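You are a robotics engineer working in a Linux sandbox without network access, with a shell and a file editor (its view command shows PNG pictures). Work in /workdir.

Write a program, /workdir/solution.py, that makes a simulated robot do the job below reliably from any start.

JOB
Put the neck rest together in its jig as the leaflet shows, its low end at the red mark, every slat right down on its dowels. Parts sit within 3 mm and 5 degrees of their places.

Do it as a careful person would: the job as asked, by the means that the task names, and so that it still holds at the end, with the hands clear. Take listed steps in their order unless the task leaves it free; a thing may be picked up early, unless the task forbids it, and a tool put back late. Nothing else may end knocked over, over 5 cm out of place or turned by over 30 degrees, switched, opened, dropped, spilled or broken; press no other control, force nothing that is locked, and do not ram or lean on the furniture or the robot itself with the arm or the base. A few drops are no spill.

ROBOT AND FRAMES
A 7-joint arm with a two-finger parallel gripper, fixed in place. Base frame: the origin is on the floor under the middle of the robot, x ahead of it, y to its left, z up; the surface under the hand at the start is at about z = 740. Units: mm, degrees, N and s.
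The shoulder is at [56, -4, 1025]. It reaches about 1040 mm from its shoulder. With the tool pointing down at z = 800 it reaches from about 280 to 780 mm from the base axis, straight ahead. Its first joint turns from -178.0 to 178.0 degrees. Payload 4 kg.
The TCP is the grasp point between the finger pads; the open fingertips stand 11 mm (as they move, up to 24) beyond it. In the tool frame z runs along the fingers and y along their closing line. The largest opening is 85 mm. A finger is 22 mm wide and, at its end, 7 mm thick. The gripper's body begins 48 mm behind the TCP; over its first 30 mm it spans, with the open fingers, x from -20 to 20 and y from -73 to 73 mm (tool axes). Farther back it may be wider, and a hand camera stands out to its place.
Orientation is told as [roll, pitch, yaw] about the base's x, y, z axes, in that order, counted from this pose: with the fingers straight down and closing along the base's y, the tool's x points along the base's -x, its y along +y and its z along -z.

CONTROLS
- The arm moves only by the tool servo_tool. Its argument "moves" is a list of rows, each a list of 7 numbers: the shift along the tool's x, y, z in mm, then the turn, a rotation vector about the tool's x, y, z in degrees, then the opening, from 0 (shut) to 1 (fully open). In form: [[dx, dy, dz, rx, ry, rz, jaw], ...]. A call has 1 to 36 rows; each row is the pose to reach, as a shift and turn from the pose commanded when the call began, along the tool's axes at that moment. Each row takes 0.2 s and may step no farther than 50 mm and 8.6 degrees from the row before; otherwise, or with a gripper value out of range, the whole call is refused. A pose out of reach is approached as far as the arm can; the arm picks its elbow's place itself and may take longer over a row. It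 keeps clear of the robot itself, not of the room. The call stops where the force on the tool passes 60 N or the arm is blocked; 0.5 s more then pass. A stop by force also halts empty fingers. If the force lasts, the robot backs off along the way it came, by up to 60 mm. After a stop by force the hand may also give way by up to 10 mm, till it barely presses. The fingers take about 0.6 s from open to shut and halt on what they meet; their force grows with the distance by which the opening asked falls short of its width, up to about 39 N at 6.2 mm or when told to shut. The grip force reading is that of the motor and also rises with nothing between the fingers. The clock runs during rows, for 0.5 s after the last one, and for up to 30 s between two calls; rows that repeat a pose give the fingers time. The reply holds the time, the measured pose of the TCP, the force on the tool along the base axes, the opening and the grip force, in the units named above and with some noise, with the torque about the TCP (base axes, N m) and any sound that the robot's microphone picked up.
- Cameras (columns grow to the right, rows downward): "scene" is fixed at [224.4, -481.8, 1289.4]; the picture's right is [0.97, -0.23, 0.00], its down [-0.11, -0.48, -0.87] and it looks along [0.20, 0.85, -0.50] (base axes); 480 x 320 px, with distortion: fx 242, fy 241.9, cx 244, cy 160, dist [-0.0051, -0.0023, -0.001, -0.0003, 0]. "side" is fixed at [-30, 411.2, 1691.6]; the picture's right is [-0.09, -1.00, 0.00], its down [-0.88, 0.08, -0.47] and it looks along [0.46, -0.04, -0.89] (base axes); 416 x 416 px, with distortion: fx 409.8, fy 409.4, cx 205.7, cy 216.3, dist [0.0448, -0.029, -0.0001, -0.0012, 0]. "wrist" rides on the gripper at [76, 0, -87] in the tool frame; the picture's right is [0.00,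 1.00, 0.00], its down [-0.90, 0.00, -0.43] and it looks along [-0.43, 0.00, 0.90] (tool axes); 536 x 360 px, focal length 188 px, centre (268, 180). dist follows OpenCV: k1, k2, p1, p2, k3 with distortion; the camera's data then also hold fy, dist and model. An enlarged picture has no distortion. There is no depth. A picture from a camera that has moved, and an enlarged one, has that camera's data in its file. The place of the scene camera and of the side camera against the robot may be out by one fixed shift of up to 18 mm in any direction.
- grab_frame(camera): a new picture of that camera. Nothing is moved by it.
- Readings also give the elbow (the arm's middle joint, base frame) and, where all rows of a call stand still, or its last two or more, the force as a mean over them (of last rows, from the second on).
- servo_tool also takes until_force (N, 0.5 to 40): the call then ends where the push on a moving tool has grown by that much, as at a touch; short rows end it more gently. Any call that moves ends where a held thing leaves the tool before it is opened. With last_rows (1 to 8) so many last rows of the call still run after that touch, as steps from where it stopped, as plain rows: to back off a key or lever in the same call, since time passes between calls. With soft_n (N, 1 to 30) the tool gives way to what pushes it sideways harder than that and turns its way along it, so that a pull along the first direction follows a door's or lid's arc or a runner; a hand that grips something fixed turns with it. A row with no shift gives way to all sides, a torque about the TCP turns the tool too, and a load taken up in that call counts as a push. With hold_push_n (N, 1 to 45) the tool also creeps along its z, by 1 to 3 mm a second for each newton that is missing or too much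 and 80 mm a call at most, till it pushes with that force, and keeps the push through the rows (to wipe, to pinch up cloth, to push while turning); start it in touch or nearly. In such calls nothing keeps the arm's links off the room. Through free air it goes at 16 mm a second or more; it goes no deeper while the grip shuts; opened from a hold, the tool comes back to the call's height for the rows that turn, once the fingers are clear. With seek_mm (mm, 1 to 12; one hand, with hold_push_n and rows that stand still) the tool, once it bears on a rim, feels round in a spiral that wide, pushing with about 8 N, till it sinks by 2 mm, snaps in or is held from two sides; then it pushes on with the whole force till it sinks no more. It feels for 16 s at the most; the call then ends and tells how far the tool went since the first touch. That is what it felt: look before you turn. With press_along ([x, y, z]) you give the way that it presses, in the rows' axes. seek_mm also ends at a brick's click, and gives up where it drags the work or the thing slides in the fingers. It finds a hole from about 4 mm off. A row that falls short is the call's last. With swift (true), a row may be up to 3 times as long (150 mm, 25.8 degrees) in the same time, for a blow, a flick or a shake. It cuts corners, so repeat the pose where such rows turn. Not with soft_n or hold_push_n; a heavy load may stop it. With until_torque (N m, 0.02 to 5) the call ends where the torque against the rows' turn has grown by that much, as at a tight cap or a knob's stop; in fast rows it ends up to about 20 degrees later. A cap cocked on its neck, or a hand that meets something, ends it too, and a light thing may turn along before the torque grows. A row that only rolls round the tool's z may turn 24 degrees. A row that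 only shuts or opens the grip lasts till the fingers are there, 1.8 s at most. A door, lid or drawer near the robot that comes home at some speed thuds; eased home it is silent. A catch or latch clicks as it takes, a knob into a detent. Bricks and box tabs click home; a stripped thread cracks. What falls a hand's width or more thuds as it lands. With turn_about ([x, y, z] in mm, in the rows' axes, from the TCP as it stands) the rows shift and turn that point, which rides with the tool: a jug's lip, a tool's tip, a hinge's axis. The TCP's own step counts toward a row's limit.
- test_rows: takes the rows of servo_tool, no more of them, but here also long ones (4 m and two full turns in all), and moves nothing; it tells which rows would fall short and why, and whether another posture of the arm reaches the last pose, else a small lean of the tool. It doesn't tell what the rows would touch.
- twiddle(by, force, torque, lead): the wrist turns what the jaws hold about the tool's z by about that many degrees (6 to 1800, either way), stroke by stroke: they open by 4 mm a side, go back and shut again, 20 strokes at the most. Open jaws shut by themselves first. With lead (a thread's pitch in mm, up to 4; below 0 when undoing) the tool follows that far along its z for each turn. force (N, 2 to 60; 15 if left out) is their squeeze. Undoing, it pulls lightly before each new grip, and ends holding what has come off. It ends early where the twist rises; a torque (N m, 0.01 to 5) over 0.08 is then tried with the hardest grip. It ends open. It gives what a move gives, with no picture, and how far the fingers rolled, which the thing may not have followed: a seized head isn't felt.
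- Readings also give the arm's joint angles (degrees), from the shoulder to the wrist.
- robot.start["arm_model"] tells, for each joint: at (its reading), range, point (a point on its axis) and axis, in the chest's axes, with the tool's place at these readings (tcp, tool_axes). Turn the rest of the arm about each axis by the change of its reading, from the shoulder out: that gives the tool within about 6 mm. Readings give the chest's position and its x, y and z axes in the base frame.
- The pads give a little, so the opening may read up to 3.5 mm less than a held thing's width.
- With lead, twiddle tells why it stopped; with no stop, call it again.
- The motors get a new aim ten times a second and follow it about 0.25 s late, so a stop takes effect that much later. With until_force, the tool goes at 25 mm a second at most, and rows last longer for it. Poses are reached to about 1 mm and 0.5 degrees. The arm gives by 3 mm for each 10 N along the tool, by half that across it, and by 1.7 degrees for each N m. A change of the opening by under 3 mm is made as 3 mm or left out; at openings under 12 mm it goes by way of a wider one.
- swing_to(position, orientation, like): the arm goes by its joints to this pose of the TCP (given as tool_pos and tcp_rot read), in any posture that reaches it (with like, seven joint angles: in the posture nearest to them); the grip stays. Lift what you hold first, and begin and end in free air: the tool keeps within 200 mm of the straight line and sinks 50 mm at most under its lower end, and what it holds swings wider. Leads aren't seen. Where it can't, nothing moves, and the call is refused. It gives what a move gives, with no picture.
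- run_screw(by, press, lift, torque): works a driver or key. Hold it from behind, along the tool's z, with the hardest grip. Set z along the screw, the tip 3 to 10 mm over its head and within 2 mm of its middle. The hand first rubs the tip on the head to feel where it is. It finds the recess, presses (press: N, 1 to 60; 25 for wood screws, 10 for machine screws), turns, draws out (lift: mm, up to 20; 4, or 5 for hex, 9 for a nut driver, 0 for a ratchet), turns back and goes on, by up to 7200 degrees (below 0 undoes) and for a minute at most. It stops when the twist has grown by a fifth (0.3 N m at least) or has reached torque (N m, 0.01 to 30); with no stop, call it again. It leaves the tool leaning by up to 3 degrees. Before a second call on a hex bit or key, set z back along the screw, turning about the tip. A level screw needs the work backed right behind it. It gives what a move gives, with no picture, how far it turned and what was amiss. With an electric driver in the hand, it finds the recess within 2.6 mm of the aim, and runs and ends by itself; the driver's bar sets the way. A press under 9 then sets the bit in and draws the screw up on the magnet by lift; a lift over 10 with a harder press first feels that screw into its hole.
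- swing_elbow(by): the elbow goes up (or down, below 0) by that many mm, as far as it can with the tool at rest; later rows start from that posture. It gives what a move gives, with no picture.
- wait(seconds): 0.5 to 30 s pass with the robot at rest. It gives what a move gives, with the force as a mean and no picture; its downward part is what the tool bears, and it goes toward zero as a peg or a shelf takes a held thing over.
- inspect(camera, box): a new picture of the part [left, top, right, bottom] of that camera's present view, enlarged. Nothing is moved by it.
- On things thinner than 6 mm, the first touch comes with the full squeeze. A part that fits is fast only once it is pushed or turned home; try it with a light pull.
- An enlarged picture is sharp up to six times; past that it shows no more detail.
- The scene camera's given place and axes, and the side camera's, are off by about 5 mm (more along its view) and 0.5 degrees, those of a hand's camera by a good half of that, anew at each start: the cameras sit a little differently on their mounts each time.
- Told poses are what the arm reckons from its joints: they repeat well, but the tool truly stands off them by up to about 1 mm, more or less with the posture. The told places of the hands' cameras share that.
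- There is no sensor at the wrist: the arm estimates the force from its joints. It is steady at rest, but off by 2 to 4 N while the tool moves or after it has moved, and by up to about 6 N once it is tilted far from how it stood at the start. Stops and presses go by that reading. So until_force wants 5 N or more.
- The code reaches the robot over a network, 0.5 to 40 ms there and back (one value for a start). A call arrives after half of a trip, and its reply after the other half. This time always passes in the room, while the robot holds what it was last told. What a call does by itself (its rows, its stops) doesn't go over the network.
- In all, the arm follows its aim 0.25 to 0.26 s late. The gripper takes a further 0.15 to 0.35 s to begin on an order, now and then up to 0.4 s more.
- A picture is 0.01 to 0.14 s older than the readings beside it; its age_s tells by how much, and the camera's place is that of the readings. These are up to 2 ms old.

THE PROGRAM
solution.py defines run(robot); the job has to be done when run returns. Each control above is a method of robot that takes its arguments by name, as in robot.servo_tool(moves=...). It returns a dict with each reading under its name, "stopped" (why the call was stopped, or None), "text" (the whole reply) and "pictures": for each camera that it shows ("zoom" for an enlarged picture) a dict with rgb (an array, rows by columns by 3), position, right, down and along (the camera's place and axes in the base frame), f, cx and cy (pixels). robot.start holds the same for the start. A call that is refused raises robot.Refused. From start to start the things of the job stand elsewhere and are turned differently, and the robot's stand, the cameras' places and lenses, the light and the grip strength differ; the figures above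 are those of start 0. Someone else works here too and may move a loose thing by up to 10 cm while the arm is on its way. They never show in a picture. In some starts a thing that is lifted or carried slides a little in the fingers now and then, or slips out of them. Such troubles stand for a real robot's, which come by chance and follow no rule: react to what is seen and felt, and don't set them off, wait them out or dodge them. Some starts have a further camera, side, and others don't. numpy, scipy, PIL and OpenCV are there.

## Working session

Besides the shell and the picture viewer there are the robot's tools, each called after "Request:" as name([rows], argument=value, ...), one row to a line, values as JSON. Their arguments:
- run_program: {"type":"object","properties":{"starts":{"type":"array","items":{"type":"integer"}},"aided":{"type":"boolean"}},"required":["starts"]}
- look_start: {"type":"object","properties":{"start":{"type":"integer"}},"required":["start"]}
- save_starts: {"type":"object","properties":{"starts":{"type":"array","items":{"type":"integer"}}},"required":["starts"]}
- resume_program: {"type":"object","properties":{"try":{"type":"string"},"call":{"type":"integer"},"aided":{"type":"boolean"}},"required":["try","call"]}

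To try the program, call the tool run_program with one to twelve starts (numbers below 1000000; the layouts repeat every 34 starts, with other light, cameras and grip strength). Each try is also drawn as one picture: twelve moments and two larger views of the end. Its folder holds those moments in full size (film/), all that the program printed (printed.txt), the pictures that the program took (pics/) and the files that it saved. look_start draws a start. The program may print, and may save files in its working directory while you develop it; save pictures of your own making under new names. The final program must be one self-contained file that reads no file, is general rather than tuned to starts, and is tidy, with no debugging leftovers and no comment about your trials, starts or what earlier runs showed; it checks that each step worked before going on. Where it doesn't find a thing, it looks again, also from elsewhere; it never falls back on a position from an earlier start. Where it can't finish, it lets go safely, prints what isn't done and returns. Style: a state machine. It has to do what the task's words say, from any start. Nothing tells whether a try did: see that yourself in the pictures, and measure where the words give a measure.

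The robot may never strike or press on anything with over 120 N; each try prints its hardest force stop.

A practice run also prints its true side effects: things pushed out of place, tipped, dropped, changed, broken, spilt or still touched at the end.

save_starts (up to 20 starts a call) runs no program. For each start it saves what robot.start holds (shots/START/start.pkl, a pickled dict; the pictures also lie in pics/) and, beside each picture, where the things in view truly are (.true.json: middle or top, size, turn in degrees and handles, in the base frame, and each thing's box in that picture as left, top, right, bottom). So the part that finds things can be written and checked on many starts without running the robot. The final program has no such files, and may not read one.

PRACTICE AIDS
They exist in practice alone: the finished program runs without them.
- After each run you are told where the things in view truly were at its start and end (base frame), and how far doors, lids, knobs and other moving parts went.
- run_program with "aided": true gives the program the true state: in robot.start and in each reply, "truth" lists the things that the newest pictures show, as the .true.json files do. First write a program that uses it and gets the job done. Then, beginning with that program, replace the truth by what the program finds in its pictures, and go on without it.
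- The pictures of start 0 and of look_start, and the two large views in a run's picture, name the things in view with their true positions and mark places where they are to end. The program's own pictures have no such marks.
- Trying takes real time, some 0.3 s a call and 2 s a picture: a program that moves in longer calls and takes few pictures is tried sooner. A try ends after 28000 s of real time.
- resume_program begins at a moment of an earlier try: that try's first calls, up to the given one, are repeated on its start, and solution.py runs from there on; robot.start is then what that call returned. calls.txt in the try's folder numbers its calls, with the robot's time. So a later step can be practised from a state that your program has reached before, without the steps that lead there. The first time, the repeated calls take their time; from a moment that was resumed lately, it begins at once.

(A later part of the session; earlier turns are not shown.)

```bash
cd /workdir && cat mk.sh && wc -l src/*.py dev/*.py && cat src/a_head.py src/b_geom.py src/c_view.py
```

```text
#!/bin/bash
cd /workdir
python3 - "$@" <<'P'
import glob,sys
t='\n\n\n'.join(open(f).read().strip('\n') for f in sorted(glob.glob('src/[a-z]_*.py')))+'\n'
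open('dev/core.py','w').write(t+open('dev/debug.py').read())
open('solution.py','w').write(t+open('dev/debug.py').read()+''.join(open(f).read() for f in sys.argv[1:])+open('dev/footer.py').read())
P
    15 src/a_head.py
   326 src/b_geom.py
   186 src/c_view.py
   258 src/d_find.py
   216 src/e_arm.py
   281 src/f_plan.py
   473 src/g_job.py
    29 dev/cal0.py
    28 dev/cal1.py
    30 dev/cal2.py
    28 dev/cal3.py
     8 dev/calls.py
     4 dev/cfg.py
    78 dev/cheekfit.py
    17 dev/col.py
    30 dev/col2.py
  1782 dev/core.py
    18 dev/debug.py
    19 dev/det.py
    16 dev/det2.py
    18 dev/det3.py
    31 dev/drop_main.py
     6 dev/ed.py
    32 dev/footer.py
    21 dev/leaf.py
    41 dev/lib0.py
    46 dev/load.py
    40 dev/mc.py
    22 dev/miss_main.py
    20 dev/mkpitch.py
    12 dev/mksurvey.py
    12 dev/mont.py
    15 dev/notch_main.py
    17 dev/orth.py
    33 dev/plan_all.py
    16 dev/plan_one.py
    11 dev/pp.py
    12 dev/reg.py
    25 dev/regstill.py
    19 dev/regsurvey.py
    12 dev/show.py
  1039 dev/sol_v1.py
    16 dev/stat.py
    12 dev/stat2.py
    17 dev/survey_main.py
    23 dev/t1.py
    20 dev/t10.py
    14 dev/t11.py
    49 dev/t2.py
    17 dev/t3.py
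    25 dev/t4.py
    15 dev/t5.py
    15 dev/t6.py
    15 dev/t7.py
    16 dev/t8.py
    10 dev/t9.py
     7 dev/track.py
    11 dev/truth.py
    22 dev/unstick_main.py
  5646 total
"""Assemble the neck rest in its jig: two stretchers, two cheeks, seven slats.

Everything is found with the hand's camera, whose mounting is first calibrated on the jig.
Poses are 4 x 4 matrices in the base frame (mm). A part's frame has x along its length
(a cheek's points to its high end), z up, and its origin in the middle of its underside.
"""
from contextlib import suppress
from dataclasses import dataclass, replace
from functools import cache
from itertools import product

import cv2
import numpy as np
from scipy.spatial.transform import Rotation

# ----------------------------------------------------------------------------- poses

X, Y, Z = np.eye(3)
TOOL_DOWN = np.diag([-1.0, 1.0, -1.0])


def pose(position=(0, 0, 0), rotation=np.eye(3)):
    matrix = np.eye(4)
    matrix[:3, :3], matrix[:3, 3] = rotation, position
    return matrix


def turn(vector):
    return Rotation.from_rotvec(vector, degrees=True).as_matrix()


def turn_vector(rotation):
    return Rotation.from_matrix(rotation[:3, :3]).as_rotvec(degrees=True)


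def level_pose(x, y, z, yaw):
    return pose((x, y, z), turn(Z * yaw))


def roll(angle):
    return pose(rotation=turn(X * angle))


def nudge(delta):
    """The pose for a shift (mm) and a rotation vector (degrees)."""
    return pose(delta[:3], turn(delta[3:]))


def shifted(matrix, shift):
    return pose(matrix[:3, 3] + shift, matrix[:3, :3])


def inverse(matrix):
    return pose(-matrix[:3, 3] @ matrix[:3, :3], matrix[:3, :3].T)


def apply(matrix, points):
    return np.asarray(points, float) @ matrix[:3, :3].T + matrix[:3, 3]


def offset(reference, matrix):
    """Shift and rotation vector that lead from one pose to another, in the first one's axes."""
    relative = inverse(reference) @ matrix
    return np.r_[relative[:3, 3], turn_vector(relative)]


def blend(start, end, share):
    return start @ nudge(offset(start, end) * share)


def wrap(angle):
    return (angle + 180) % 360 - 180


def bearing(vector):
    return np.degrees(np.arctan2(vector[1], vector[0]))


def norm(vectors):
    return np.linalg.norm(vectors, axis=-1)


def unit(vectors):
    vectors = np.asarray(vectors, float)
    return vectors / np.maximum(norm(vectors), 1e-9)[..., None]


def hand_axes(yaw, lean):
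    """Fingers down, camera towards yaw, and the wrist leaning away from the camera's side."""
    return turn(Z * (yaw + 180)) @ TOOL_DOWN @ turn(Y * lean)


def lattice(xs, ys, zs):
    return np.array(list(product(xs, ys, zs)), float)


def box_distance(gaps):
    """The distance from a box (below 0 inside it), from the gaps to its sides along each axis."""
    return norm(np.maximum(gaps, 0)) + np.minimum(gaps.max(-1), 0)


# ----------------------------------------------------------------------------- the kit

PLATE = (104.0, 139.0, 12.0)       # the jig's half depth, half width and thickness
BLOCK_HEIGHT = 10.0
SLOT_X, NOTCH_Y = 70.0, 100.0      # where stretchers and cheeks sit in the jig
FACET, FACET_SLOPES = 40.0, np.array([4.0, 10.0, 16.0, 22.0, 22.0, 12.0, 0.0])
DOWEL_RADIUS, DOWEL_LENGTH = 4.0, 15.0
SLAT_COLOURS = ("pale", "dark", "pale", "pale", "pale", "dark", "pale")   # from the low end

CHEEK_X = np.r_[0, np.cumsum(FACET * np.cos(np.radians(FACET_SLOPES)))]
CHEEK_X -= CHEEK_X[-1] / 2
CHEEK_Z = 32.0 + np.r_[0, np.cumsum(FACET * np.sin(np.radians(FACET_SLOPES)))]
DOWELS = [pose((x, 0, z), turn(-Y * slope)) for x, z, slope in
          zip((CHEEK_X[1:] + CHEEK_X[:-1]) / 2, (CHEEK_Z[1:] + CHEEK_Z[:-1]) / 2, FACET_SLOPES)]

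SHARP, ROUNDED, INNER = 0, 1, 2    # an edge shows always, only as outline, or only with both faces


class Outline:
    """Points on a thing's edges, each with its tangent and the normals of its two faces."""

    def __init__(self):
        self.samples = np.zeros((0, 13))

    def add(self, point, tangent, first, second, sort):
        self.samples = np.vstack([self.samples, np.r_[point, unit(tangent), unit(first), unit(second), sort]])

    def line(self, start, end, first, second, sort=SHARP, spacing=6.0):
        start, end = np.array(start, float), np.array(end, float)
        count = round(norm(end - start) / spacing)
        for share in (np.arange(count) + 0.75) / (count + 0.5):
            self.add(start + share * (end - start), end - start, first, second, sort)

    def ring(self, frame, radius, height, first, second, sort=SHARP, count=12):
        """A circle about a frame's z; its faces' normals are given as (outward, upward)."""
        axis = frame[:3, 2]
        for angle in np.arange(count) * 360 / count:
            out = frame[:3, :3] @ turn(Z * angle) @ X
            self.add(frame[:3, 3] + radius * out + height * axis, np.cross(axis, out),
                     first[0] * out + first[1] * axis, second[0] * out + second[1] * axis, sort)

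    def facing(self, eye):
        """Points and tangents of the edges that face an eye at this place."""
        sight = eye - self.samples[:, :3]
        first = (sight * self.samples[:, 6:9]).sum(1) > 0
        second = (sight * self.samples[:, 9:12]).sum(1) > 0
        shown = np.choose(self.samples[:, 12].astype(int), [first | second, first ^ second, first & second])
        return self.samples[shown, :3], self.samples[shown, 3:6]

    def contains(self, points, margin=0.0):
        return np.zeros(points.shape[:-1], bool)


class Board(Outline):
    """A wooden part: a side profile (x, z, anticlockwise) of even thickness."""

    def __init__(self, profile, thickness, chamfer, grip_x=0.0):
        super().__init__()
        self.profile = np.array(profile, float)
        self.half_length, self.height = self.profile.max(0)
        self.thickness, self.grip_x, self.dowels = thickness, grip_x, []
        corners = np.insert(self.profile, 1, 0, axis=1)
        runs = unit(np.roll(corners, -1, 0) - corners)
        normals = np.cross(Y, runs)
        half = Y * thickness / 2
        for k, (start, end) in enumerate(zip(corners, np.roll(corners, -1, 0))):
            for side in (-1, 1):
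                if normals[k, 2] > 0.5:
                    bevel, sunk, inset = normals[k] + side * Y, -chamfer * normals[k], -chamfer * side * Y
                    self.line(start + side * half + sunk, end + side * half + sunk, side * Y, bevel)
                    self.line(start + side * half + inset, end + side * half + inset, bevel, normals[k], ROUNDED)
                else:
                    spacing = 3.0 if norm(end - start) < 30 and abs(normals[k, 0]) > 0.9 else 6.0
                    self.line(start + side * half, end + side * half, side * Y, normals[k], spacing=spacing)
            if runs[k] @ runs[k - 1] < 0.8:
                sort = INNER if runs[k] @ normals[k - 1] > 0 else SHARP
                self.line(start - half, start + half, normals[k - 1], normals[k], sort, spacing=2.5)
        upper = np.flatnonzero(normals[:, 2] > 0.5)[::-1]
        lower = np.flatnonzero(normals[:, 2] < -0.5)
        self.top_line = np.array([self.profile[(k + i) % len(corners)] for k in upper for i in (1, 0)]).T
        self.foot_line = np.array([self.profile[(k + i) % len(corners)] for k in lower for i in (0, 1)]).T
        self.points = np.vstack([lattice([x], (-thickness / 2, 0, thickness / 2),
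                                         np.linspace(self.foot(x), self.top(x), max(int(self.top(x) / 16) + 2, 3)))
                                 for x in np.linspace(-self.half_length, self.half_length, 25)])

    def top(self, x):
        return np.interp(x, *self.top_line)

    def foot(self, x):
        return np.interp(x, *self.foot_line)

    def drill(self, x):
        frame = pose((x, 0, self.height))
        self.ring(frame, 4.3, -1.2, (-1, 1), (-1, 0), count=16)
        self.ring(frame, 5.5, 0.0, (0, 1), (-1, 1), ROUNDED, count=16)

    def add_dowel(self, frame):
        self.dowels.append(frame)
        self.points = np.vstack([self.points, apply(frame, lattice((-3, 3), (-3, 3), (DOWEL_LENGTH,)))])
        self.height = max(self.height, apply(frame, Z * DOWEL_LENGTH)[2])
        self.ring(frame, DOWEL_RADIUS, 0.0, (0, 1), (1, 0), INNER)
        self.ring(frame, DOWEL_RADIUS, DOWEL_LENGTH - 1.4, (1, 0), (1, 1))
        self.ring(frame, DOWEL_RADIUS - 1.4, DOWEL_LENGTH, (1, 1), (0, 1), ROUNDED)
        for angle in range(0, 360, 20):
            out, before, after = (frame[:3, :3] @ turn(Z * (angle + a)) @ X for a in (0, -10, 10))
            foot = frame[:3, 3] + DOWEL_RADIUS * out
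            self.line(foot, foot + frame[:3, 2] * (DOWEL_LENGTH - 1.4), before, after, ROUNDED, spacing=4)

    def distance(self, points):
        """Roughly how far points (in the part's frame) lie from the wood; below 0 inside it."""
        x, y, z = np.moveaxis(points, -1, 0)
        gaps = np.stack([abs(x) - self.half_length, abs(y) - self.thickness / 2,
                         np.maximum(z - self.top(x), self.foot(x) - z)], -1)
        nearest = box_distance(gaps)
        for frame in self.dowels:
            local = apply(inverse(frame), points)
            nearest = np.minimum(nearest, np.maximum(norm(local[..., :2]) - DOWEL_RADIUS,
                                                     abs(local[..., 2] - DOWEL_LENGTH / 2) - DOWEL_LENGTH / 2))
        return nearest

    def contains(self, points, margin=0.0):
        return self.distance(points) < margin


def make_stretcher():
    notch = [(12, 28), (10.5, 26.5), (10.5, 14), (-10.5, 14), (-10.5, 26.5), (-12, 28)]
    notches = [(x + dx, z) for x in (NOTCH_Y, -NOTCH_Y) for dx, z in notch]
    return Board([(-125, 0), (125, 0), (125, 28), *notches, (-125, 28)], 16.0, 0.8)


def make_cheek():
    notches = [(x + dx, z) for x in (-SLOT_X, SLOT_X) for dx, z in ((-8.5, 0), (-8.5, 14), (8.5, 14), (8.5, 0))]
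    cheek = Board([(CHEEK_X[0], 0), *notches, (CHEEK_X[-1], 0), *zip(CHEEK_X[::-1], CHEEK_Z[::-1])],
                  20.0, 0.5, grip_x=25.0)
    for frame in DOWELS:
        cheek.add_dowel(frame)
    return cheek


def make_slat():
    slat = Board([(-140, 0), (140, 0), (140, 15), (-140, 15)], 29.0, 1.2)
    for x in (-NOTCH_Y, NOTCH_Y):
        slat.drill(x)
    return slat


class Jig(Outline):
    """The plate's rim, its screws and the red mark; the origin is the middle of its top."""

    def __init__(self):
        super().__init__()
        depth, width, thickness = PLATE
        for a, b in product((-1, 1), (-1, 1)):
            self.ring(pose((96.0 * a, 131.0 * b, 0)), 4.0, 0.4, Z[1:], Z[1:], count=16)
        for side, (z, face) in product((-1, 1), ((0, Z), (-thickness, -Z))):
            self.line((side * depth, -width, z), (side * depth, width, z), face, side * X, ROUNDED, spacing=12)
            self.line((-48, side * width, z), (48, side * width, z), face, side * Y, ROUNDED, spacing=8)
        self.line((-85, -35, 0.2), (-85, 35, 0.2), Z, Z)
        for side in (-1, 1):
            self.line((-103, 35 * side, 0.2), (-85, 35 * side, 0.2), Z, Z, spacing=3)
        self.points = lattice(np.linspace(-depth, depth, 15), np.linspace(-width, width, 19), (BLOCK_HEIGHT,))

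    def distance(self, points):
        """How far points lie from the plate, its guide blocks and its end stops."""
        folded = np.concatenate([abs(points[..., :2]), points[..., 2:]], -1)
        boxes = [((0, 0, -PLATE[2]), PLATE), ((SLOT_X, 131.5, 0), (15, 6, BLOCK_HEIGHT))]
        boxes += [((SLOT_X + side, 60, 0), (6, 15, BLOCK_HEIGHT)) for side in (-14.5, 14.5)]
        return np.min([box_distance(abs(folded - middle) - half) for middle, half in boxes], 0)


def at_leaflet(jig, points):
    """Which points lie in the room behind the jig that is left to the leaflet."""
    x, y, z = np.moveaxis(apply(inverse(jig), points), -1, 0)
    return (x > 155 + 0.36 * (z + PLATE[2])) & (abs(y) < 340) & (z < 270)


STRETCHER, CHEEK, SLAT, JIG = make_stretcher(), make_cheek(), make_slat(), Jig()
SHAPES = {"stretcher": STRETCHER, "cheek": CHEEK, "pale": SLAT, "dark": SLAT, "jig": JIG}


@dataclass(eq=False)
class Part:
    kind: str
    pose: np.ndarray

    @property
    def shape(self):
        return SHAPES[self.kind]

    @property
    def points(self):
        return apply(self.pose, self.shape.points)

    @property
    def middle(self):
        return self.points.mean(0)

    def distance(self, points):
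        return self.shape.distance(apply(inverse(self.pose), points))


# ----------------------------------------------------------------------------- the hand

MAX_OPENING = 85.0
WRIST_LENGTH = 309.5               # from the wrist's centre to the TCP
CAMERA_IN_TOOL = pose((76.3, 0, -87), np.array([[0, 1, 0], [-0.9026, 0, -0.4305], [-0.4305, 0, 0.9026]]).T)


def fingertip_depth(opening):
    return np.interp(opening, (0, 17, 29, 45, 65, 85), (24.3, 24.1, 23.5, 21.8, 17.8, 11.0))


def hand_blocks(opening):
    """Corners of blocks (tool frame) that enclose the fingers and their links, then the body."""
    gap, tip = opening / 2, fingertip_depth(opening)
    blocks = []
    for side in (-1, 1):
        blocks += [lattice((-11, 11), (side * gap, side * (gap + 7.5)), (tip - 38, tip)),
                   lattice((-7, 7), (side * gap, side * (gap + 13.5)), (tip - 43, tip - 6)),
                   np.array([(x, side * y, z) for x in (-17, 17) for y, z in
                             ((gap, tip - 42), (gap + 31, tip - 46), (7, -78), (70, -70))])]
    return blocks + [lattice((-20, 20), (-42, 42), (-90, -49))]


@cache
def hand_points(opening):
    """Points all over the hand, its camera and the wrist (tool frame), for checks of clearance."""
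    points = []
    for block in hand_blocks(opening) + [lattice((62, 98), (-22, 22), (-118, -82)),
                                         lattice((-57, 57), (-20, 20), (-122, -84)),
                                         lattice((-38, 38), (-38, 38), (-WRIST_LENGTH, -122))]:
        shares = lattice(*(np.linspace(0, 1, 2 + int(norm(block[k] - block[0]) / 21)) for k in (4, 2, 1)))
        weights = (1 - abs(shares[:, None] - lattice((0, 1), (0, 1), (0, 1)))).prod(2)
        points.append(weights[(shares % 1 == 0).any(1)] @ block)
    return np.vstack(points)


def way_out(tool):
    """The steepest way up that keeps the fingers parallel to the faces between them."""
    return unit(Z - tool[:3, 1] * tool[2, 1])
# ----------------------------------------------------------------------------- pictures

class View:
    """A picture and its camera; mount corrects the told place of the hand's camera."""

    def __init__(self, picture, mount=np.eye(4), opening=None):
        self.told = pose(picture["position"], np.column_stack([picture[k] for k in ("right", "down", "along")]))
        self.mount = mount
        self.focal = picture["f"]
        self.centre = np.array([picture["cx"], picture["cy"]]) - 0.5
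        self.levels = picture["rgb"].astype(np.float32) + 20
        self.colour = np.log(self.levels)
        self.open = np.ones(self.colour.shape[:2], np.uint8)
        if opening is not None:
            for block in hand_blocks(opening):
                pixels = self.project(apply(self.tool, block))
                cv2.fillConvexPoly(self.open, cv2.convexHull(np.round(pixels).astype(np.int32)), 0)
            self.open = cv2.erode(self.open, np.ones((2 * round(self.focal / 60) + 1,) * 2, np.uint8))
        self.open[:3] = self.open[-3:] = self.open[:, :3] = self.open[:, -3:] = 0

    @property
    def camera(self):
        return self.told @ self.mount

    @property
    def eye(self):
        return self.camera[:3, 3]

    @property
    def tool(self):
        return self.told @ inverse(CAMERA_IN_TOOL)

    def project(self, points):
        local = apply(inverse(self.camera), points)
        return local[..., :2] / np.maximum(local[..., 2:], 1.0) * self.focal + self.centre

    def sample(self, image, pixels, interpolation=cv2.INTER_LINEAR):
        """An image's values at an array of pixel places."""
        grid = np.clip(pixels, -9999, 9999).astype(np.float32).reshape(len(pixels), -1, 2)
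        values = cv2.remap(image, grid, None, interpolation, borderMode=cv2.BORDER_REPLICATE)
        return values.reshape(pixels.shape[:-1] + image.shape[2:])

    def shows(self, pixels):
        return self.sample(self.open, pixels, cv2.INTER_NEAREST) > 0


class Edges:
    """The edges of a thing that a view should show, and the contrast found across each."""

    STEP = 0.5           # pixels between samples across an edge
    FAINT = 0.035        # the least contrast that counts as an edge

    def __init__(self, view, shape, place, reach, others=()):
        eye = apply(inverse(place), view.eye)
        points, tangents = shape.facing(eye)
        rays = points[:, None] + unit(eye - points)[:, None] * np.geomspace(1.5, 110, 14)[:, None]
        hidden = shape.contains(rays, -0.3).any(1)
        for other in others:
            hidden |= (other.distance(apply(place, rays)) < -0.3).any(1)
        pixels = view.project(apply(place, points))
        keep = ~hidden & view.shows(pixels)
        self.view, self.points, self.pixels = view, points[keep], pixels[keep]
        self.count = keep.sum()
        if not self.count:
            return
        along = unit(view.project(apply(place, self.points + 0.1 * tangents[keep])) - self.pixels)
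        self.across = along[:, ::-1] * (1, -1)
        self.scale = apply(inverse(view.camera) @ place, self.points)[:, 2] / view.focal    # mm per pixel
        half = int(min(reach / self.scale.min(), 60) / self.STEP) + 6
        steps = np.arange(-half, half + 1) * self.STEP
        grid = (self.pixels[:, None, None] + steps[:, None, None] * self.across[:, None, None]
                + np.array([-1.0, 0.0, 1.0])[:, None] * along[:, None, None])
        colours = view.sample(view.levels, grid, cv2.INTER_CUBIC).mean(2)
        colours /= colours[:, half - 6:half + 7].mean(1, keepdims=True)
        self.contrast = norm(colours[:, 4:] - colours[:, :-4]) * view.shows(grid[:, 2:-2, 1])
        self.steps = steps[2:-2]

    def nearest(self, reach):
        """For each edge point the offset (mm) of the likeliest edge near it, and a weight."""
        before, middle, after = self.contrast[:, :-2], self.contrast[:, 1:-1], self.contrast[:, 2:]
        spread = np.maximum(reach, 1.2 * self.scale)[:, None]
        merit = (np.sqrt(middle) * ((middle >= before) & (middle > after) & (middle > self.FAINT))
                 * np.maximum(1 - (self.steps[1:-1] * self.scale[:, None] / (1.5 * spread)) ** 2, 0))
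        rows, best = np.arange(self.count), merit.argmax(1)
        a, b, c = before[rows, best], middle[rows, best], after[rows, best]
        fine = np.clip(0.5 * (a - c) / np.minimum(a - 2 * b + c, -1e-6), -0.5, 0.5)
        return (self.steps[1:-1][best] + fine * self.STEP) * self.scale, (merit.max(1) > 0) * b / (b + 0.15)

    def motion(self, place):
        """How far (mm) the points would move across their edges if the thing had this pose."""
        return ((self.view.project(apply(place, self.points)) - self.pixels) * self.across).sum(1) * self.scale


def robust_step(slopes, gaps, weights, reach, spread, so_far):
    """One weighted least-squares step that plays down outliers and heeds a prior spread."""
    prior = 1 / np.maximum(spread, 1e-4) ** 2
    step = np.zeros(len(spread))
    for width in (1.0, 0.6, 0.4, 0.3):
        trust = 4 * weights / (1 + ((gaps - slopes @ step) / (width * reach)) ** 2) ** 2
        step = np.linalg.solve(slopes.T @ (slopes * trust[:, None]) + np.diag(prior),
                               slopes.T @ (trust * gaps) - prior * so_far)
    return step


def fit(shape, place, views, spread, reaches=(3.0, 2.0, 1.2, 0.8), others=()):
    """Move a thing's pose till its edges lie on those in the views.

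    spread tells how far the pose may be out: along and about level axes with x along the thing.
    """
    frame = level_pose(*place[:3, 3], bearing(place[:3, 0]))
    tilt, delta = inverse(frame) @ place, np.zeros(6)
    for reach in reaches:
        now = frame @ nudge(delta) @ tilt
        edges = [e for e in (Edges(view, shape, now, 1.5 * reach, others) for view in views) if e.count]
        if not edges:
            break
        gaps, weights = np.hstack([e.nearest(reach) for e in edges])
        slopes = np.array([np.hstack([e.motion(frame @ nudge(delta + 0.01 * axis) @ tilt) for e in edges])
                           for axis in np.eye(6)]).T / 0.01
        delta += robust_step(slopes, gaps, weights, reach, np.array(spread, float), delta)
    return frame @ nudge(delta) @ tilt


def agreement(shape, place, views, others=()):
    """How well (0 to 1) the views bear out a thing's lengthwise edges, and its crosswise ones."""
    hits, crosswise = [np.zeros(0)], [np.zeros(0, bool)]
    for edges in (Edges(view, shape, place, 3.0, others) for view in views):
        if edges.count:
            gaps, weights = edges.nearest(1.5)
            hits.append(weights * np.exp(-(gaps / np.maximum(0.9, 1.1 * edges.scale)) ** 2))
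            crosswise.append(abs(edges.motion(place @ pose(X))) > 0.4)
    hits, crosswise = np.hstack(hits), np.hstack(crosswise)
    return tuple(hits[which].sum() / max(which.sum(), 10) for which in (~crosswise, crosswise))


def calibrate(views, jig, height_spread):
    """Fit the jig's pose and the camera's mounting together, allowing for the arm's error in each view."""
    mount_spread, arm_spread = (3, 3, 5, 0.25, 0.25, 0.25), (0.5, 0.5, 0.5, 0.08, 0.08, 0.08)
    spread = np.r_[50, 50, height_spread, 0, 0, 20, mount_spread, np.tile(arm_spread, len(views))]
    delta = np.zeros(len(spread))

    def arrange(values):
        for view, own in zip(views, values[12:].reshape(-1, 6)):
            view.mount = nudge(values[6:12] + own)
        return jig @ nudge(values[:6])

    for reach in (10.0, 7.0, 5.0, 3.5, 2.5, 1.8, 1.5, 1.5):
        edges = [e for e in (Edges(view, JIG, arrange(delta), 1.5 * reach) for view in views) if e.count]
        if not edges:
            break
        gaps, weights = np.hstack([e.nearest(reach) for e in edges])
        slopes = np.array([np.hstack([e.motion(arrange(delta + 0.01 * axis)) for e in edges])
                           for axis in np.eye(len(delta))[:12]]).T / 0.01
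        owners = np.repeat([views.index(e.view) for e in edges], [e.count for e in edges])
        slopes = np.hstack([slopes] + [slopes[:, 6:] * (owners == k)[:, None] for k in range(len(views))])
        delta += robust_step(slopes, gaps, weights / 4, reach, spread, delta)
    return arrange(delta), nudge(delta[6:12])


def find_jig(view, height):
    """The jig's rough pose from a red bar at the rim of a green plate, with a score; or None."""
    cell, span = 3.0, 900.0
    xs = np.arange(-span, span, cell)
    grid = np.stack([*np.meshgrid(xs, xs), np.full((len(xs),) * 2, height)], -1)
    pixels = view.project(grid)
    colour, shown = view.sample(view.colour, pixels), view.shows(pixels)
    redness = colour[..., 0] - colour[..., 1]
    count, labels = cv2.connectedComponents(((redness > 0.55) & shown).astype(np.uint8))
    plate = np.array(list(product(np.linspace(-70, 95, 12), np.linspace(-125, 125, 16), [0])))
    rim = np.array([(x, y, 0) for x in (-120, 120) for y in np.linspace(-125, 125, 16)])
    best = None
    for label in range(1, count):
        bar = grid[labels == label]
        if not 600 < len(bar) * cell ** 2 < 2600:
            continue
        for yaw in range(0, 360, 2):
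            place = pose(bar.mean(0), turn(Z * yaw)) @ pose(94 * X)
            inner, outer = (view.project(apply(place, points)) for points in (plate, rim))
            if view.shows(inner).mean() > 0.6 and view.shows(outer).mean() > 0.4:
                greens = [(view.sample(view.colour, p) @ (-1, 1, 0))[view.shows(p)] for p in (inner, outer)]
                score = greens[0].mean() - greens[1].mean() - 0.004 * apply(inverse(place), bar)[:, 0].std()
                if score > 0.1 and (best is None or score > best[1]):
                    best = place, score
    return best
```

```bash
cd /workdir && cat src/d_find.py
```

```text
# ----------------------------------------------------------------------------- finding parts

def ramp(values, low, high):
    return np.clip((values - low) / (high - low), 0, 1)


def wood_maps(view):
    """For each kind of part, how much each pixel looks like its upper face, judged against the bench."""
    colour = cv2.GaussianBlur(view.colour, (0, 0), 0.7)
    light, red, warmth = colour.mean(2), colour[..., 0] - colour[..., 1], colour[..., 0] - colour[..., 2]
    bench = (view.open > 0) & (warmth > min(0.06, np.median(warmth) - 0.01))
    shade, red, warmth = (values - np.median(values[bench]) for values in (light, red, warmth))
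    weight = (bench & (warmth > -0.12) & (shade > -0.35)).astype(np.float32) + 1e-3
    nearby = cv2.blur(light * weight, (91, 91)) / cv2.blur(weight, (91, 91))
    brown = ramp(red, 0.02, 0.045) * ramp(red, 0.13, 0.1) * ramp(shade, -0.5, -0.15)
    pale = ramp(light - nearby, 0.0, 0.12) * ramp(red, 0.05, 0.025) * ((warmth > -0.12) | (shade > 0.12))
    dark = ramp(red, 0.07, 0.1) * ramp(shade, -0.15, -0.3)
    spot = cv2.getStructuringElement(cv2.MORPH_ELLIPSE, (2 * round(view.focal / 100) + 1,) * 2)   # a dowel's shadow
    return {"stretcher": brown, "cheek": cv2.morphologyEx(brown, cv2.MORPH_CLOSE, spot), "pale": pale, "dark": dark}


def bright_bars(view):
    """How much each pixel looks like pale wood in any light: a bar that is brighter than both its sides."""
    colour = cv2.GaussianBlur(view.colour, (0, 0), 1.0)
    light, red = cv2.medianBlur(colour.mean(2), 5), colour[..., 0] - colour[..., 1]
    disc = cv2.getStructuringElement(cv2.MORPH_ELLIPSE, (round(view.focal * 0.14),) * 2)
    return (ramp(cv2.morphologyEx(light, cv2.MORPH_TOPHAT, disc), 0.06, 0.2)
            * ramp(red - np.median(red), 0.05, 0.025) * ramp(light - np.median(light), -0.45, -0.25))


def guesses(view, likeness, shape, level, count):
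    """The likeliest poses of a part that stands at this level, by the look of its upper face."""
    def face(xs, ys):
        return np.array([(x, y, shape.top(x)) for x in xs for y in ys])

    def looks(points, spots, yaws):
        pixels = view.project(spots[:, None] + points @ turn(Z * yaws[:, None]).transpose(0, 2, 1))
        return (view.sample(likeness, pixels) * view.shows(pixels)).mean(1)

    length, half = shape.half_length, shape.thickness / 2
    xs = np.linspace(4 - length, length - 4, 12)
    axis = np.arange(-900.0, 900.0, 4.0)
    spots = np.stack([*np.meshgrid(axis, axis), np.full((len(axis),) * 2, level)], -1) + view.eye * (1, 1, 0)
    pixels = view.project(spots + Z * shape.top(0))
    spots = spots[(view.sample(likeness, pixels) > 0.6) & view.shows(pixels)]
    found = [np.zeros((0, 5))]
    for yaw in np.arange(0.0, 360 if shape is CHEEK else 180, 2.0) * (len(spots) > 0):
        yaws = np.array([yaw])
        kept = spots[looks(face(xs[1::3], [0]), spots, yaws) > 0.5] if len(spots) else spots
        if len(kept):
            score = (looks(face(xs, (3 - half, 0, half - 3)), kept, yaws)
                     - 0.5 * looks(face(xs, (-half - 4, half + 4)), kept, yaws)
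                     - 0.3 * looks(face((-length - 5, length + 5), (3 - half, 0, half - 3)), kept, yaws)
                     + 0.2 * looks(face((4 - length, length - 4), (3 - half, 0, half - 3)), kept, yaws))
            found.append(np.column_stack([kept, np.full(len(kept), yaw), score])[score > 0.5])
    found, places = np.vstack(found), []
    while len(found) and len(places) < count:
        best = found[found[:, 4].argmax()]
        places.append(level_pose(*best[:4]))
        near = apply(inverse(places[-1]), found[:, :3])
        turned = abs(wrap(found[:, 3] - best[3]) if shape is CHEEK else wrap(2 * (found[:, 3] - best[3])) / 2)
        found = found[(abs(near[:, 0]) > 60) | (abs(near[:, 1]) > half + 3) | (turned > 12)]
    return places


ON_A_LEVEL = (8, 8, 0, 0, 0, 4)      # how far a guess at a standing part's pose may be out
ANY_WAY = (10, 10, 10, 20, 5, 5)


def face_points(shape):
    return np.array([(x, 0, shape.top(x)) for x in np.linspace(-0.95, 0.95, 20) * shape.half_length])


def in_sight(view, points, others):
    """Which points a view shows, with none of these parts in front of them."""
    rays = points[:, None] + unit(view.eye - points)[:, None] * np.linspace(1.5, 150, 30)[:, None]
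    seen = view.shows(view.project(points))
    for other in others:
        seen &= (other.distance(rays) > -0.3).all(1)
    return seen


def find_parts(views, kinds, level, known):
    """Parts of these kinds (as many as are listed, at most) that stand at a level, other than known ones."""
    maps, candidates = [wood_maps(view) for view in views], []
    for kind in set(kinds):
        for view, wood in zip(views, maps):
            for place in guesses(view, wood[kind], SHAPES[kind], level, 4 + kinds.count(kind)):
                place = fit(SHAPES[kind], place, views, ON_A_LEVEL, (6.0, 4.0, 2.5, 1.8), known)
                candidates.append((np.prod(agreement(SHAPES[kind], place, views, known)), Part(kind, place)))
    found, missing = [], list(kinds)
    for _, part in sorted(candidates, key=lambda c: -c[0]):
        others, face = known + found, apply(part.pose, face_points(part.shape))
        if part.kind not in missing or any(other.distance(part.points).min() < -4 or
                                           other.distance(face - 5 * Z).min() < 2 for other in others):
            continue
        part.pose, _ = refit(part.shape, part.pose, views, ON_A_LEVEL, [X * x for x in (0, -10, 10, -22, 22)], others)
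        face = apply(part.pose, face_points(part.shape))
        wooden = [view.sample(wood[part.kind], view.project(face)) * in_sight(view, face, others)
                  for view, wood in zip(views, maps)]
        lengthwise, crosswise = agreement(part.shape, part.pose, views, others)
        if np.max(wooden, 0).mean() > 0.55 and lengthwise > 0.42 and crosswise > 0.3:
            found.append(part)
            missing.remove(part.kind)
    return found


def refit(shape, place, views, spread, shifts=(np.zeros(3),), others=()):
    """Fit a part from some shifts of its pose; returns the best pose and how well the views bear it out."""
    fits = [fit(shape, place @ pose(shift), views, spread, (4.0, 2.5, 1.5, 1.0), others) for shift in shifts]
    return max(((f, np.prod(agreement(shape, f, views, others))) for f in fits), key=lambda c: c[1])


# ----------------------------------------------------------------------------- finding a part in any pose

class Silhouettes:
    """Scores poses of a part by how well its outline covers wood of its colour that nothing else explains."""

    def __init__(self, views, maps, shape, known):
        self.views, self.shape, self.jig = views, shape, known[0].pose
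        self.inner, self.outer = [], []
        for view, likeness in zip(views, maps):
            explained = np.zeros(view.open.shape, np.float32)
            for points in (part.points for part in known if part.shape is not JIG):
                cv2.fillConvexPoly(explained, cv2.convexHull(np.round(view.project(points)).astype(np.int32)), 1)
            likeness = cv2.GaussianBlur(likeness, (0, 0), 1.0)
            self.inner.append(np.where(view.open, likeness * (1 - 0.6 * explained), 0.3).astype(np.float32))
            self.outer.append(likeness * (1 - explained) * view.open)

    def covered(self, points):
        return np.prod([view.sample(inner, view.project(points)) for view, inner in zip(self.views, self.inner)], 0)

    def score(self, places):
        shape, total = self.shape, 0
        xs = np.linspace(-0.96, 0.96, 8) * shape.half_length
        heights = shape.top(xs)
        along, sideways, up, origin = (places[:, None, :3, k] for k in range(4))
        middles = origin + xs[:, None] * along + heights[:, None] / 2 * up
        for view, inner, outer in zip(self.views, self.inner, self.outer):
            across = unit(np.cross(along, middles - view.eye))
            half = (abs((across * sideways).sum(-1)) * shape.thickness + abs((across * up).sum(-1)) * heights) / 2
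            inside = np.hstack([middles + across * half[..., None] * share for share in (-0.6, 0.6)])
            outside = np.hstack([middles + across * (half[..., None] + 4) * side for side in (-1, 1)]
                                + [middles[:, [0, -1]] + along * np.array([[-gap], [gap]]) for gap in (12, 20)])
            total += view.sample(inner, view.project(inside)).mean(1)
            total -= 0.6 * view.sample(outer, view.project(outside)).mean(1)
        sunk = middles[..., 2] < self.jig[2, 3] - PLATE[2]
        return total / len(self.views) - (sunk | at_leaflet(self.jig, middles)).mean(1)

    def likeliest(self, near, bench, count):
        """A few different poses round a spot that score well, found by climbing from many random ones."""
        random = np.random.default_rng(0)
        spots = random.uniform((*near[:2] - 170, bench + 5), (*near[:2] + 170, bench + 135), (30000, 3))
        odds = self.covered(spots).astype(float) * ~at_leaflet(self.jig, spots) + 1e-6
        spots = spots[random.choice(len(spots), 20000, p=odds / odds.sum())]
        angles = np.column_stack([random.uniform(-180, 180, (len(spots), 2)), random.normal(0, 12, len(spots))])
        places = np.tile(np.eye(4), (len(spots), 1, 1))
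        places[:, :3, :3] = Rotation.from_euler("ZYX", angles[:, [0, 2, 1]], degrees=True).as_matrix()
        centre = pose(Z * self.shape.top(0) / 2)
        places[:, :3, 3] = spots
        places = places[np.argsort(-self.score(places @ inverse(centre)))[:300]]
        for size in np.geomspace(1, 0.15, 14):
            deltas = size * random.normal(0, (25, 5, 5, 35, 3, 3), (len(places), 8, 6))
            deltas *= random.random(deltas.shape) < 0.5
            deltas[:, 0] = 0
            steps = np.tile(np.eye(4), (len(places), 8, 1, 1))
            steps[..., :3, 3] = deltas[..., :3]
            steps[..., :3, :3] = turn(deltas[..., 3:].reshape(-1, 3)).reshape(-1, 8, 3, 3)
            children = places[:, None] @ steps
            scores = self.score(children.reshape(-1, 4, 4) @ inverse(centre)).reshape(-1, 8)
            places = children[np.arange(len(places)), scores.argmax(1)]
        places, chosen = places[np.argsort(-scores.max(1))], []
        while len(places) and len(chosen) < count:
            chosen.append(places[0] @ inverse(centre))
            ends = np.stack([apply(inverse(places[0]), places[:, :3, 3] + x * places[:, :3, 0]) for x in (-100, 100)])
            places = places[(norm(ends[..., 1:]).max(0) > 10) | (abs(ends[..., 0].mean(0)) > 30)]
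        return chosen


def rolled(shape, place, angle):
    """A part's pose after a roll about its long middle line."""
    centre = pose(Z * shape.top(0) / 2)
    return place @ centre @ roll(angle) @ inverse(centre)


def roll_of(place):
    return np.degrees(np.arctan2(place[2, 1], place[2, 2]))


def resting(shape, middle, yaw, angle, level):
    """The pose of a part that is rolled by an angle and rests on a level, under a given middle."""
    place = pose(rotation=turn(Z * yaw)) @ roll(angle)
    points = apply(place, shape.points)
    return shifted(place, (*(middle - points.mean(0))[:2], level - points[:, 2].min()))


def overlap(part, others):
    """The largest share of a part's length that lies inside another thing."""
    core = apply(part.pose, face_points(part.shape) - 6 * Z)
    return max((other.distance(core) < 0).mean() for other in others)


def possible(part, bench, known):
    """From 1 down to 0, as a part sinks into the bench or the jig, floats, or coincides with another."""
    points = part.points
    sunk = min(points[:, 2].min() - bench, known[0].distance(points).min())
    floating = min(sunk, *(other.distance(points).min() for other in known))
    return (ramp(sunk, -7, -3) * ramp(floating, 14, 8) * ramp(overlap(part, known), 0.5, 0.2)
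            * ~at_leaflet(known[0].pose, part.middle))


def evidence(part, views, known):
    return np.prod(agreement(part.shape, part.pose, views, [other for other in known if other is not part]))


def confirm(views, kind, place, bench, known):
    """The part near a pose, made level if it rests on the bench; None if it isn't there."""
    shape = SHAPES[kind]
    place, quality = refit(shape, place, views, (4, 4, 2, 3, 1, 2), [X * x for x in (0, -9, 9, -18, 18)], known)
    place, quality = refit(shape, place, views, (3, 3, 3, 3, 1, 2), lattice((0,), (0, -3, 3), (0, -3, 3)), known)
    points = apply(place, shape.points)
    flat = resting(shape, points.mean(0), bearing(place[:3, 0]), 90 * round(roll_of(place) / 90), bench)
    if norm(apply(flat, shape.points) - points).max() < 9:
        flat, nearly = refit(shape, flat, views, ON_A_LEVEL, others=known)
        debug("   flat", quality, nearly, norm(apply(flat, shape.points) - points).max())
        place = flat if nearly > 0.7 * quality else place
    part, (lengthwise, crosswise) = Part(kind, place), agreement(shape, place, views, known)
    debug("   confirm", lengthwise, crosswise, possible(part, bench, known))
    return part if lengthwise > 0.42 and crosswise > 0.3 and possible(part, bench, known) > 0.7 else None


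def find_astray(views, kind, near, bench, known):
    """A part that may lie any way up and on anything, round a spot; or None. known begins with the jig."""
    shape, candidates = SHAPES[kind], []

    def judged(guess, reaches):
        part = Part(kind, fit(shape, guess, views, ANY_WAY, reaches, known))
        return evidence(part, views, known) * possible(part, bench, known), part.pose

    looks = [[wood_maps(view)[kind] for view in views]]
    if kind == "pale":
        looks.append([np.maximum(wood / 2, bright_bars(view)) for view, wood in zip(views, looks[0])])
    for maps in looks:
        for guess, angle in product(Silhouettes(views, maps, shape, known).likeliest(near, bench, 6),
                                    range(0, 180 if shape is SLAT else 360, 30)):
            candidates.append(judged(rolled(shape, guess, angle), (7.0, 4.5, 3.0)))
    best = sorted(candidates, key=lambda c: -c[0])[:6]
    place = max((judged(place @ pose(X * slide), (5.0, 3.0, 2.0, 1.3)) for _, place in best for slide in (0, -9, 9)),
                key=lambda c: c[0])[1]
    part = confirm(views, kind, rolled(shape, place, 180 * (shape is SLAT and place[2, 2] < 0)), bench, known)
    debug("astray", kind, *([] if part is None else [part.pose[:3, 3], bearing(part.pose[:3, 0]), roll_of(part.pose), evidence(part, views, known)]), np.array([c[0] for c in best]))
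    if part is None:
        return None
    # A known part that this one would hide must not be seen better than it.
    rivals = [evidence(other, views, known) for other in known[1:] if
              np.mean([in_sight(view, apply(other.pose, face_points(other.shape)), [part]) for view in views]) < 0.4
              and other.distance(part.points).min() < 5]
    return part if evidence(part, views, known) > max([0.2] + rivals) else None
```

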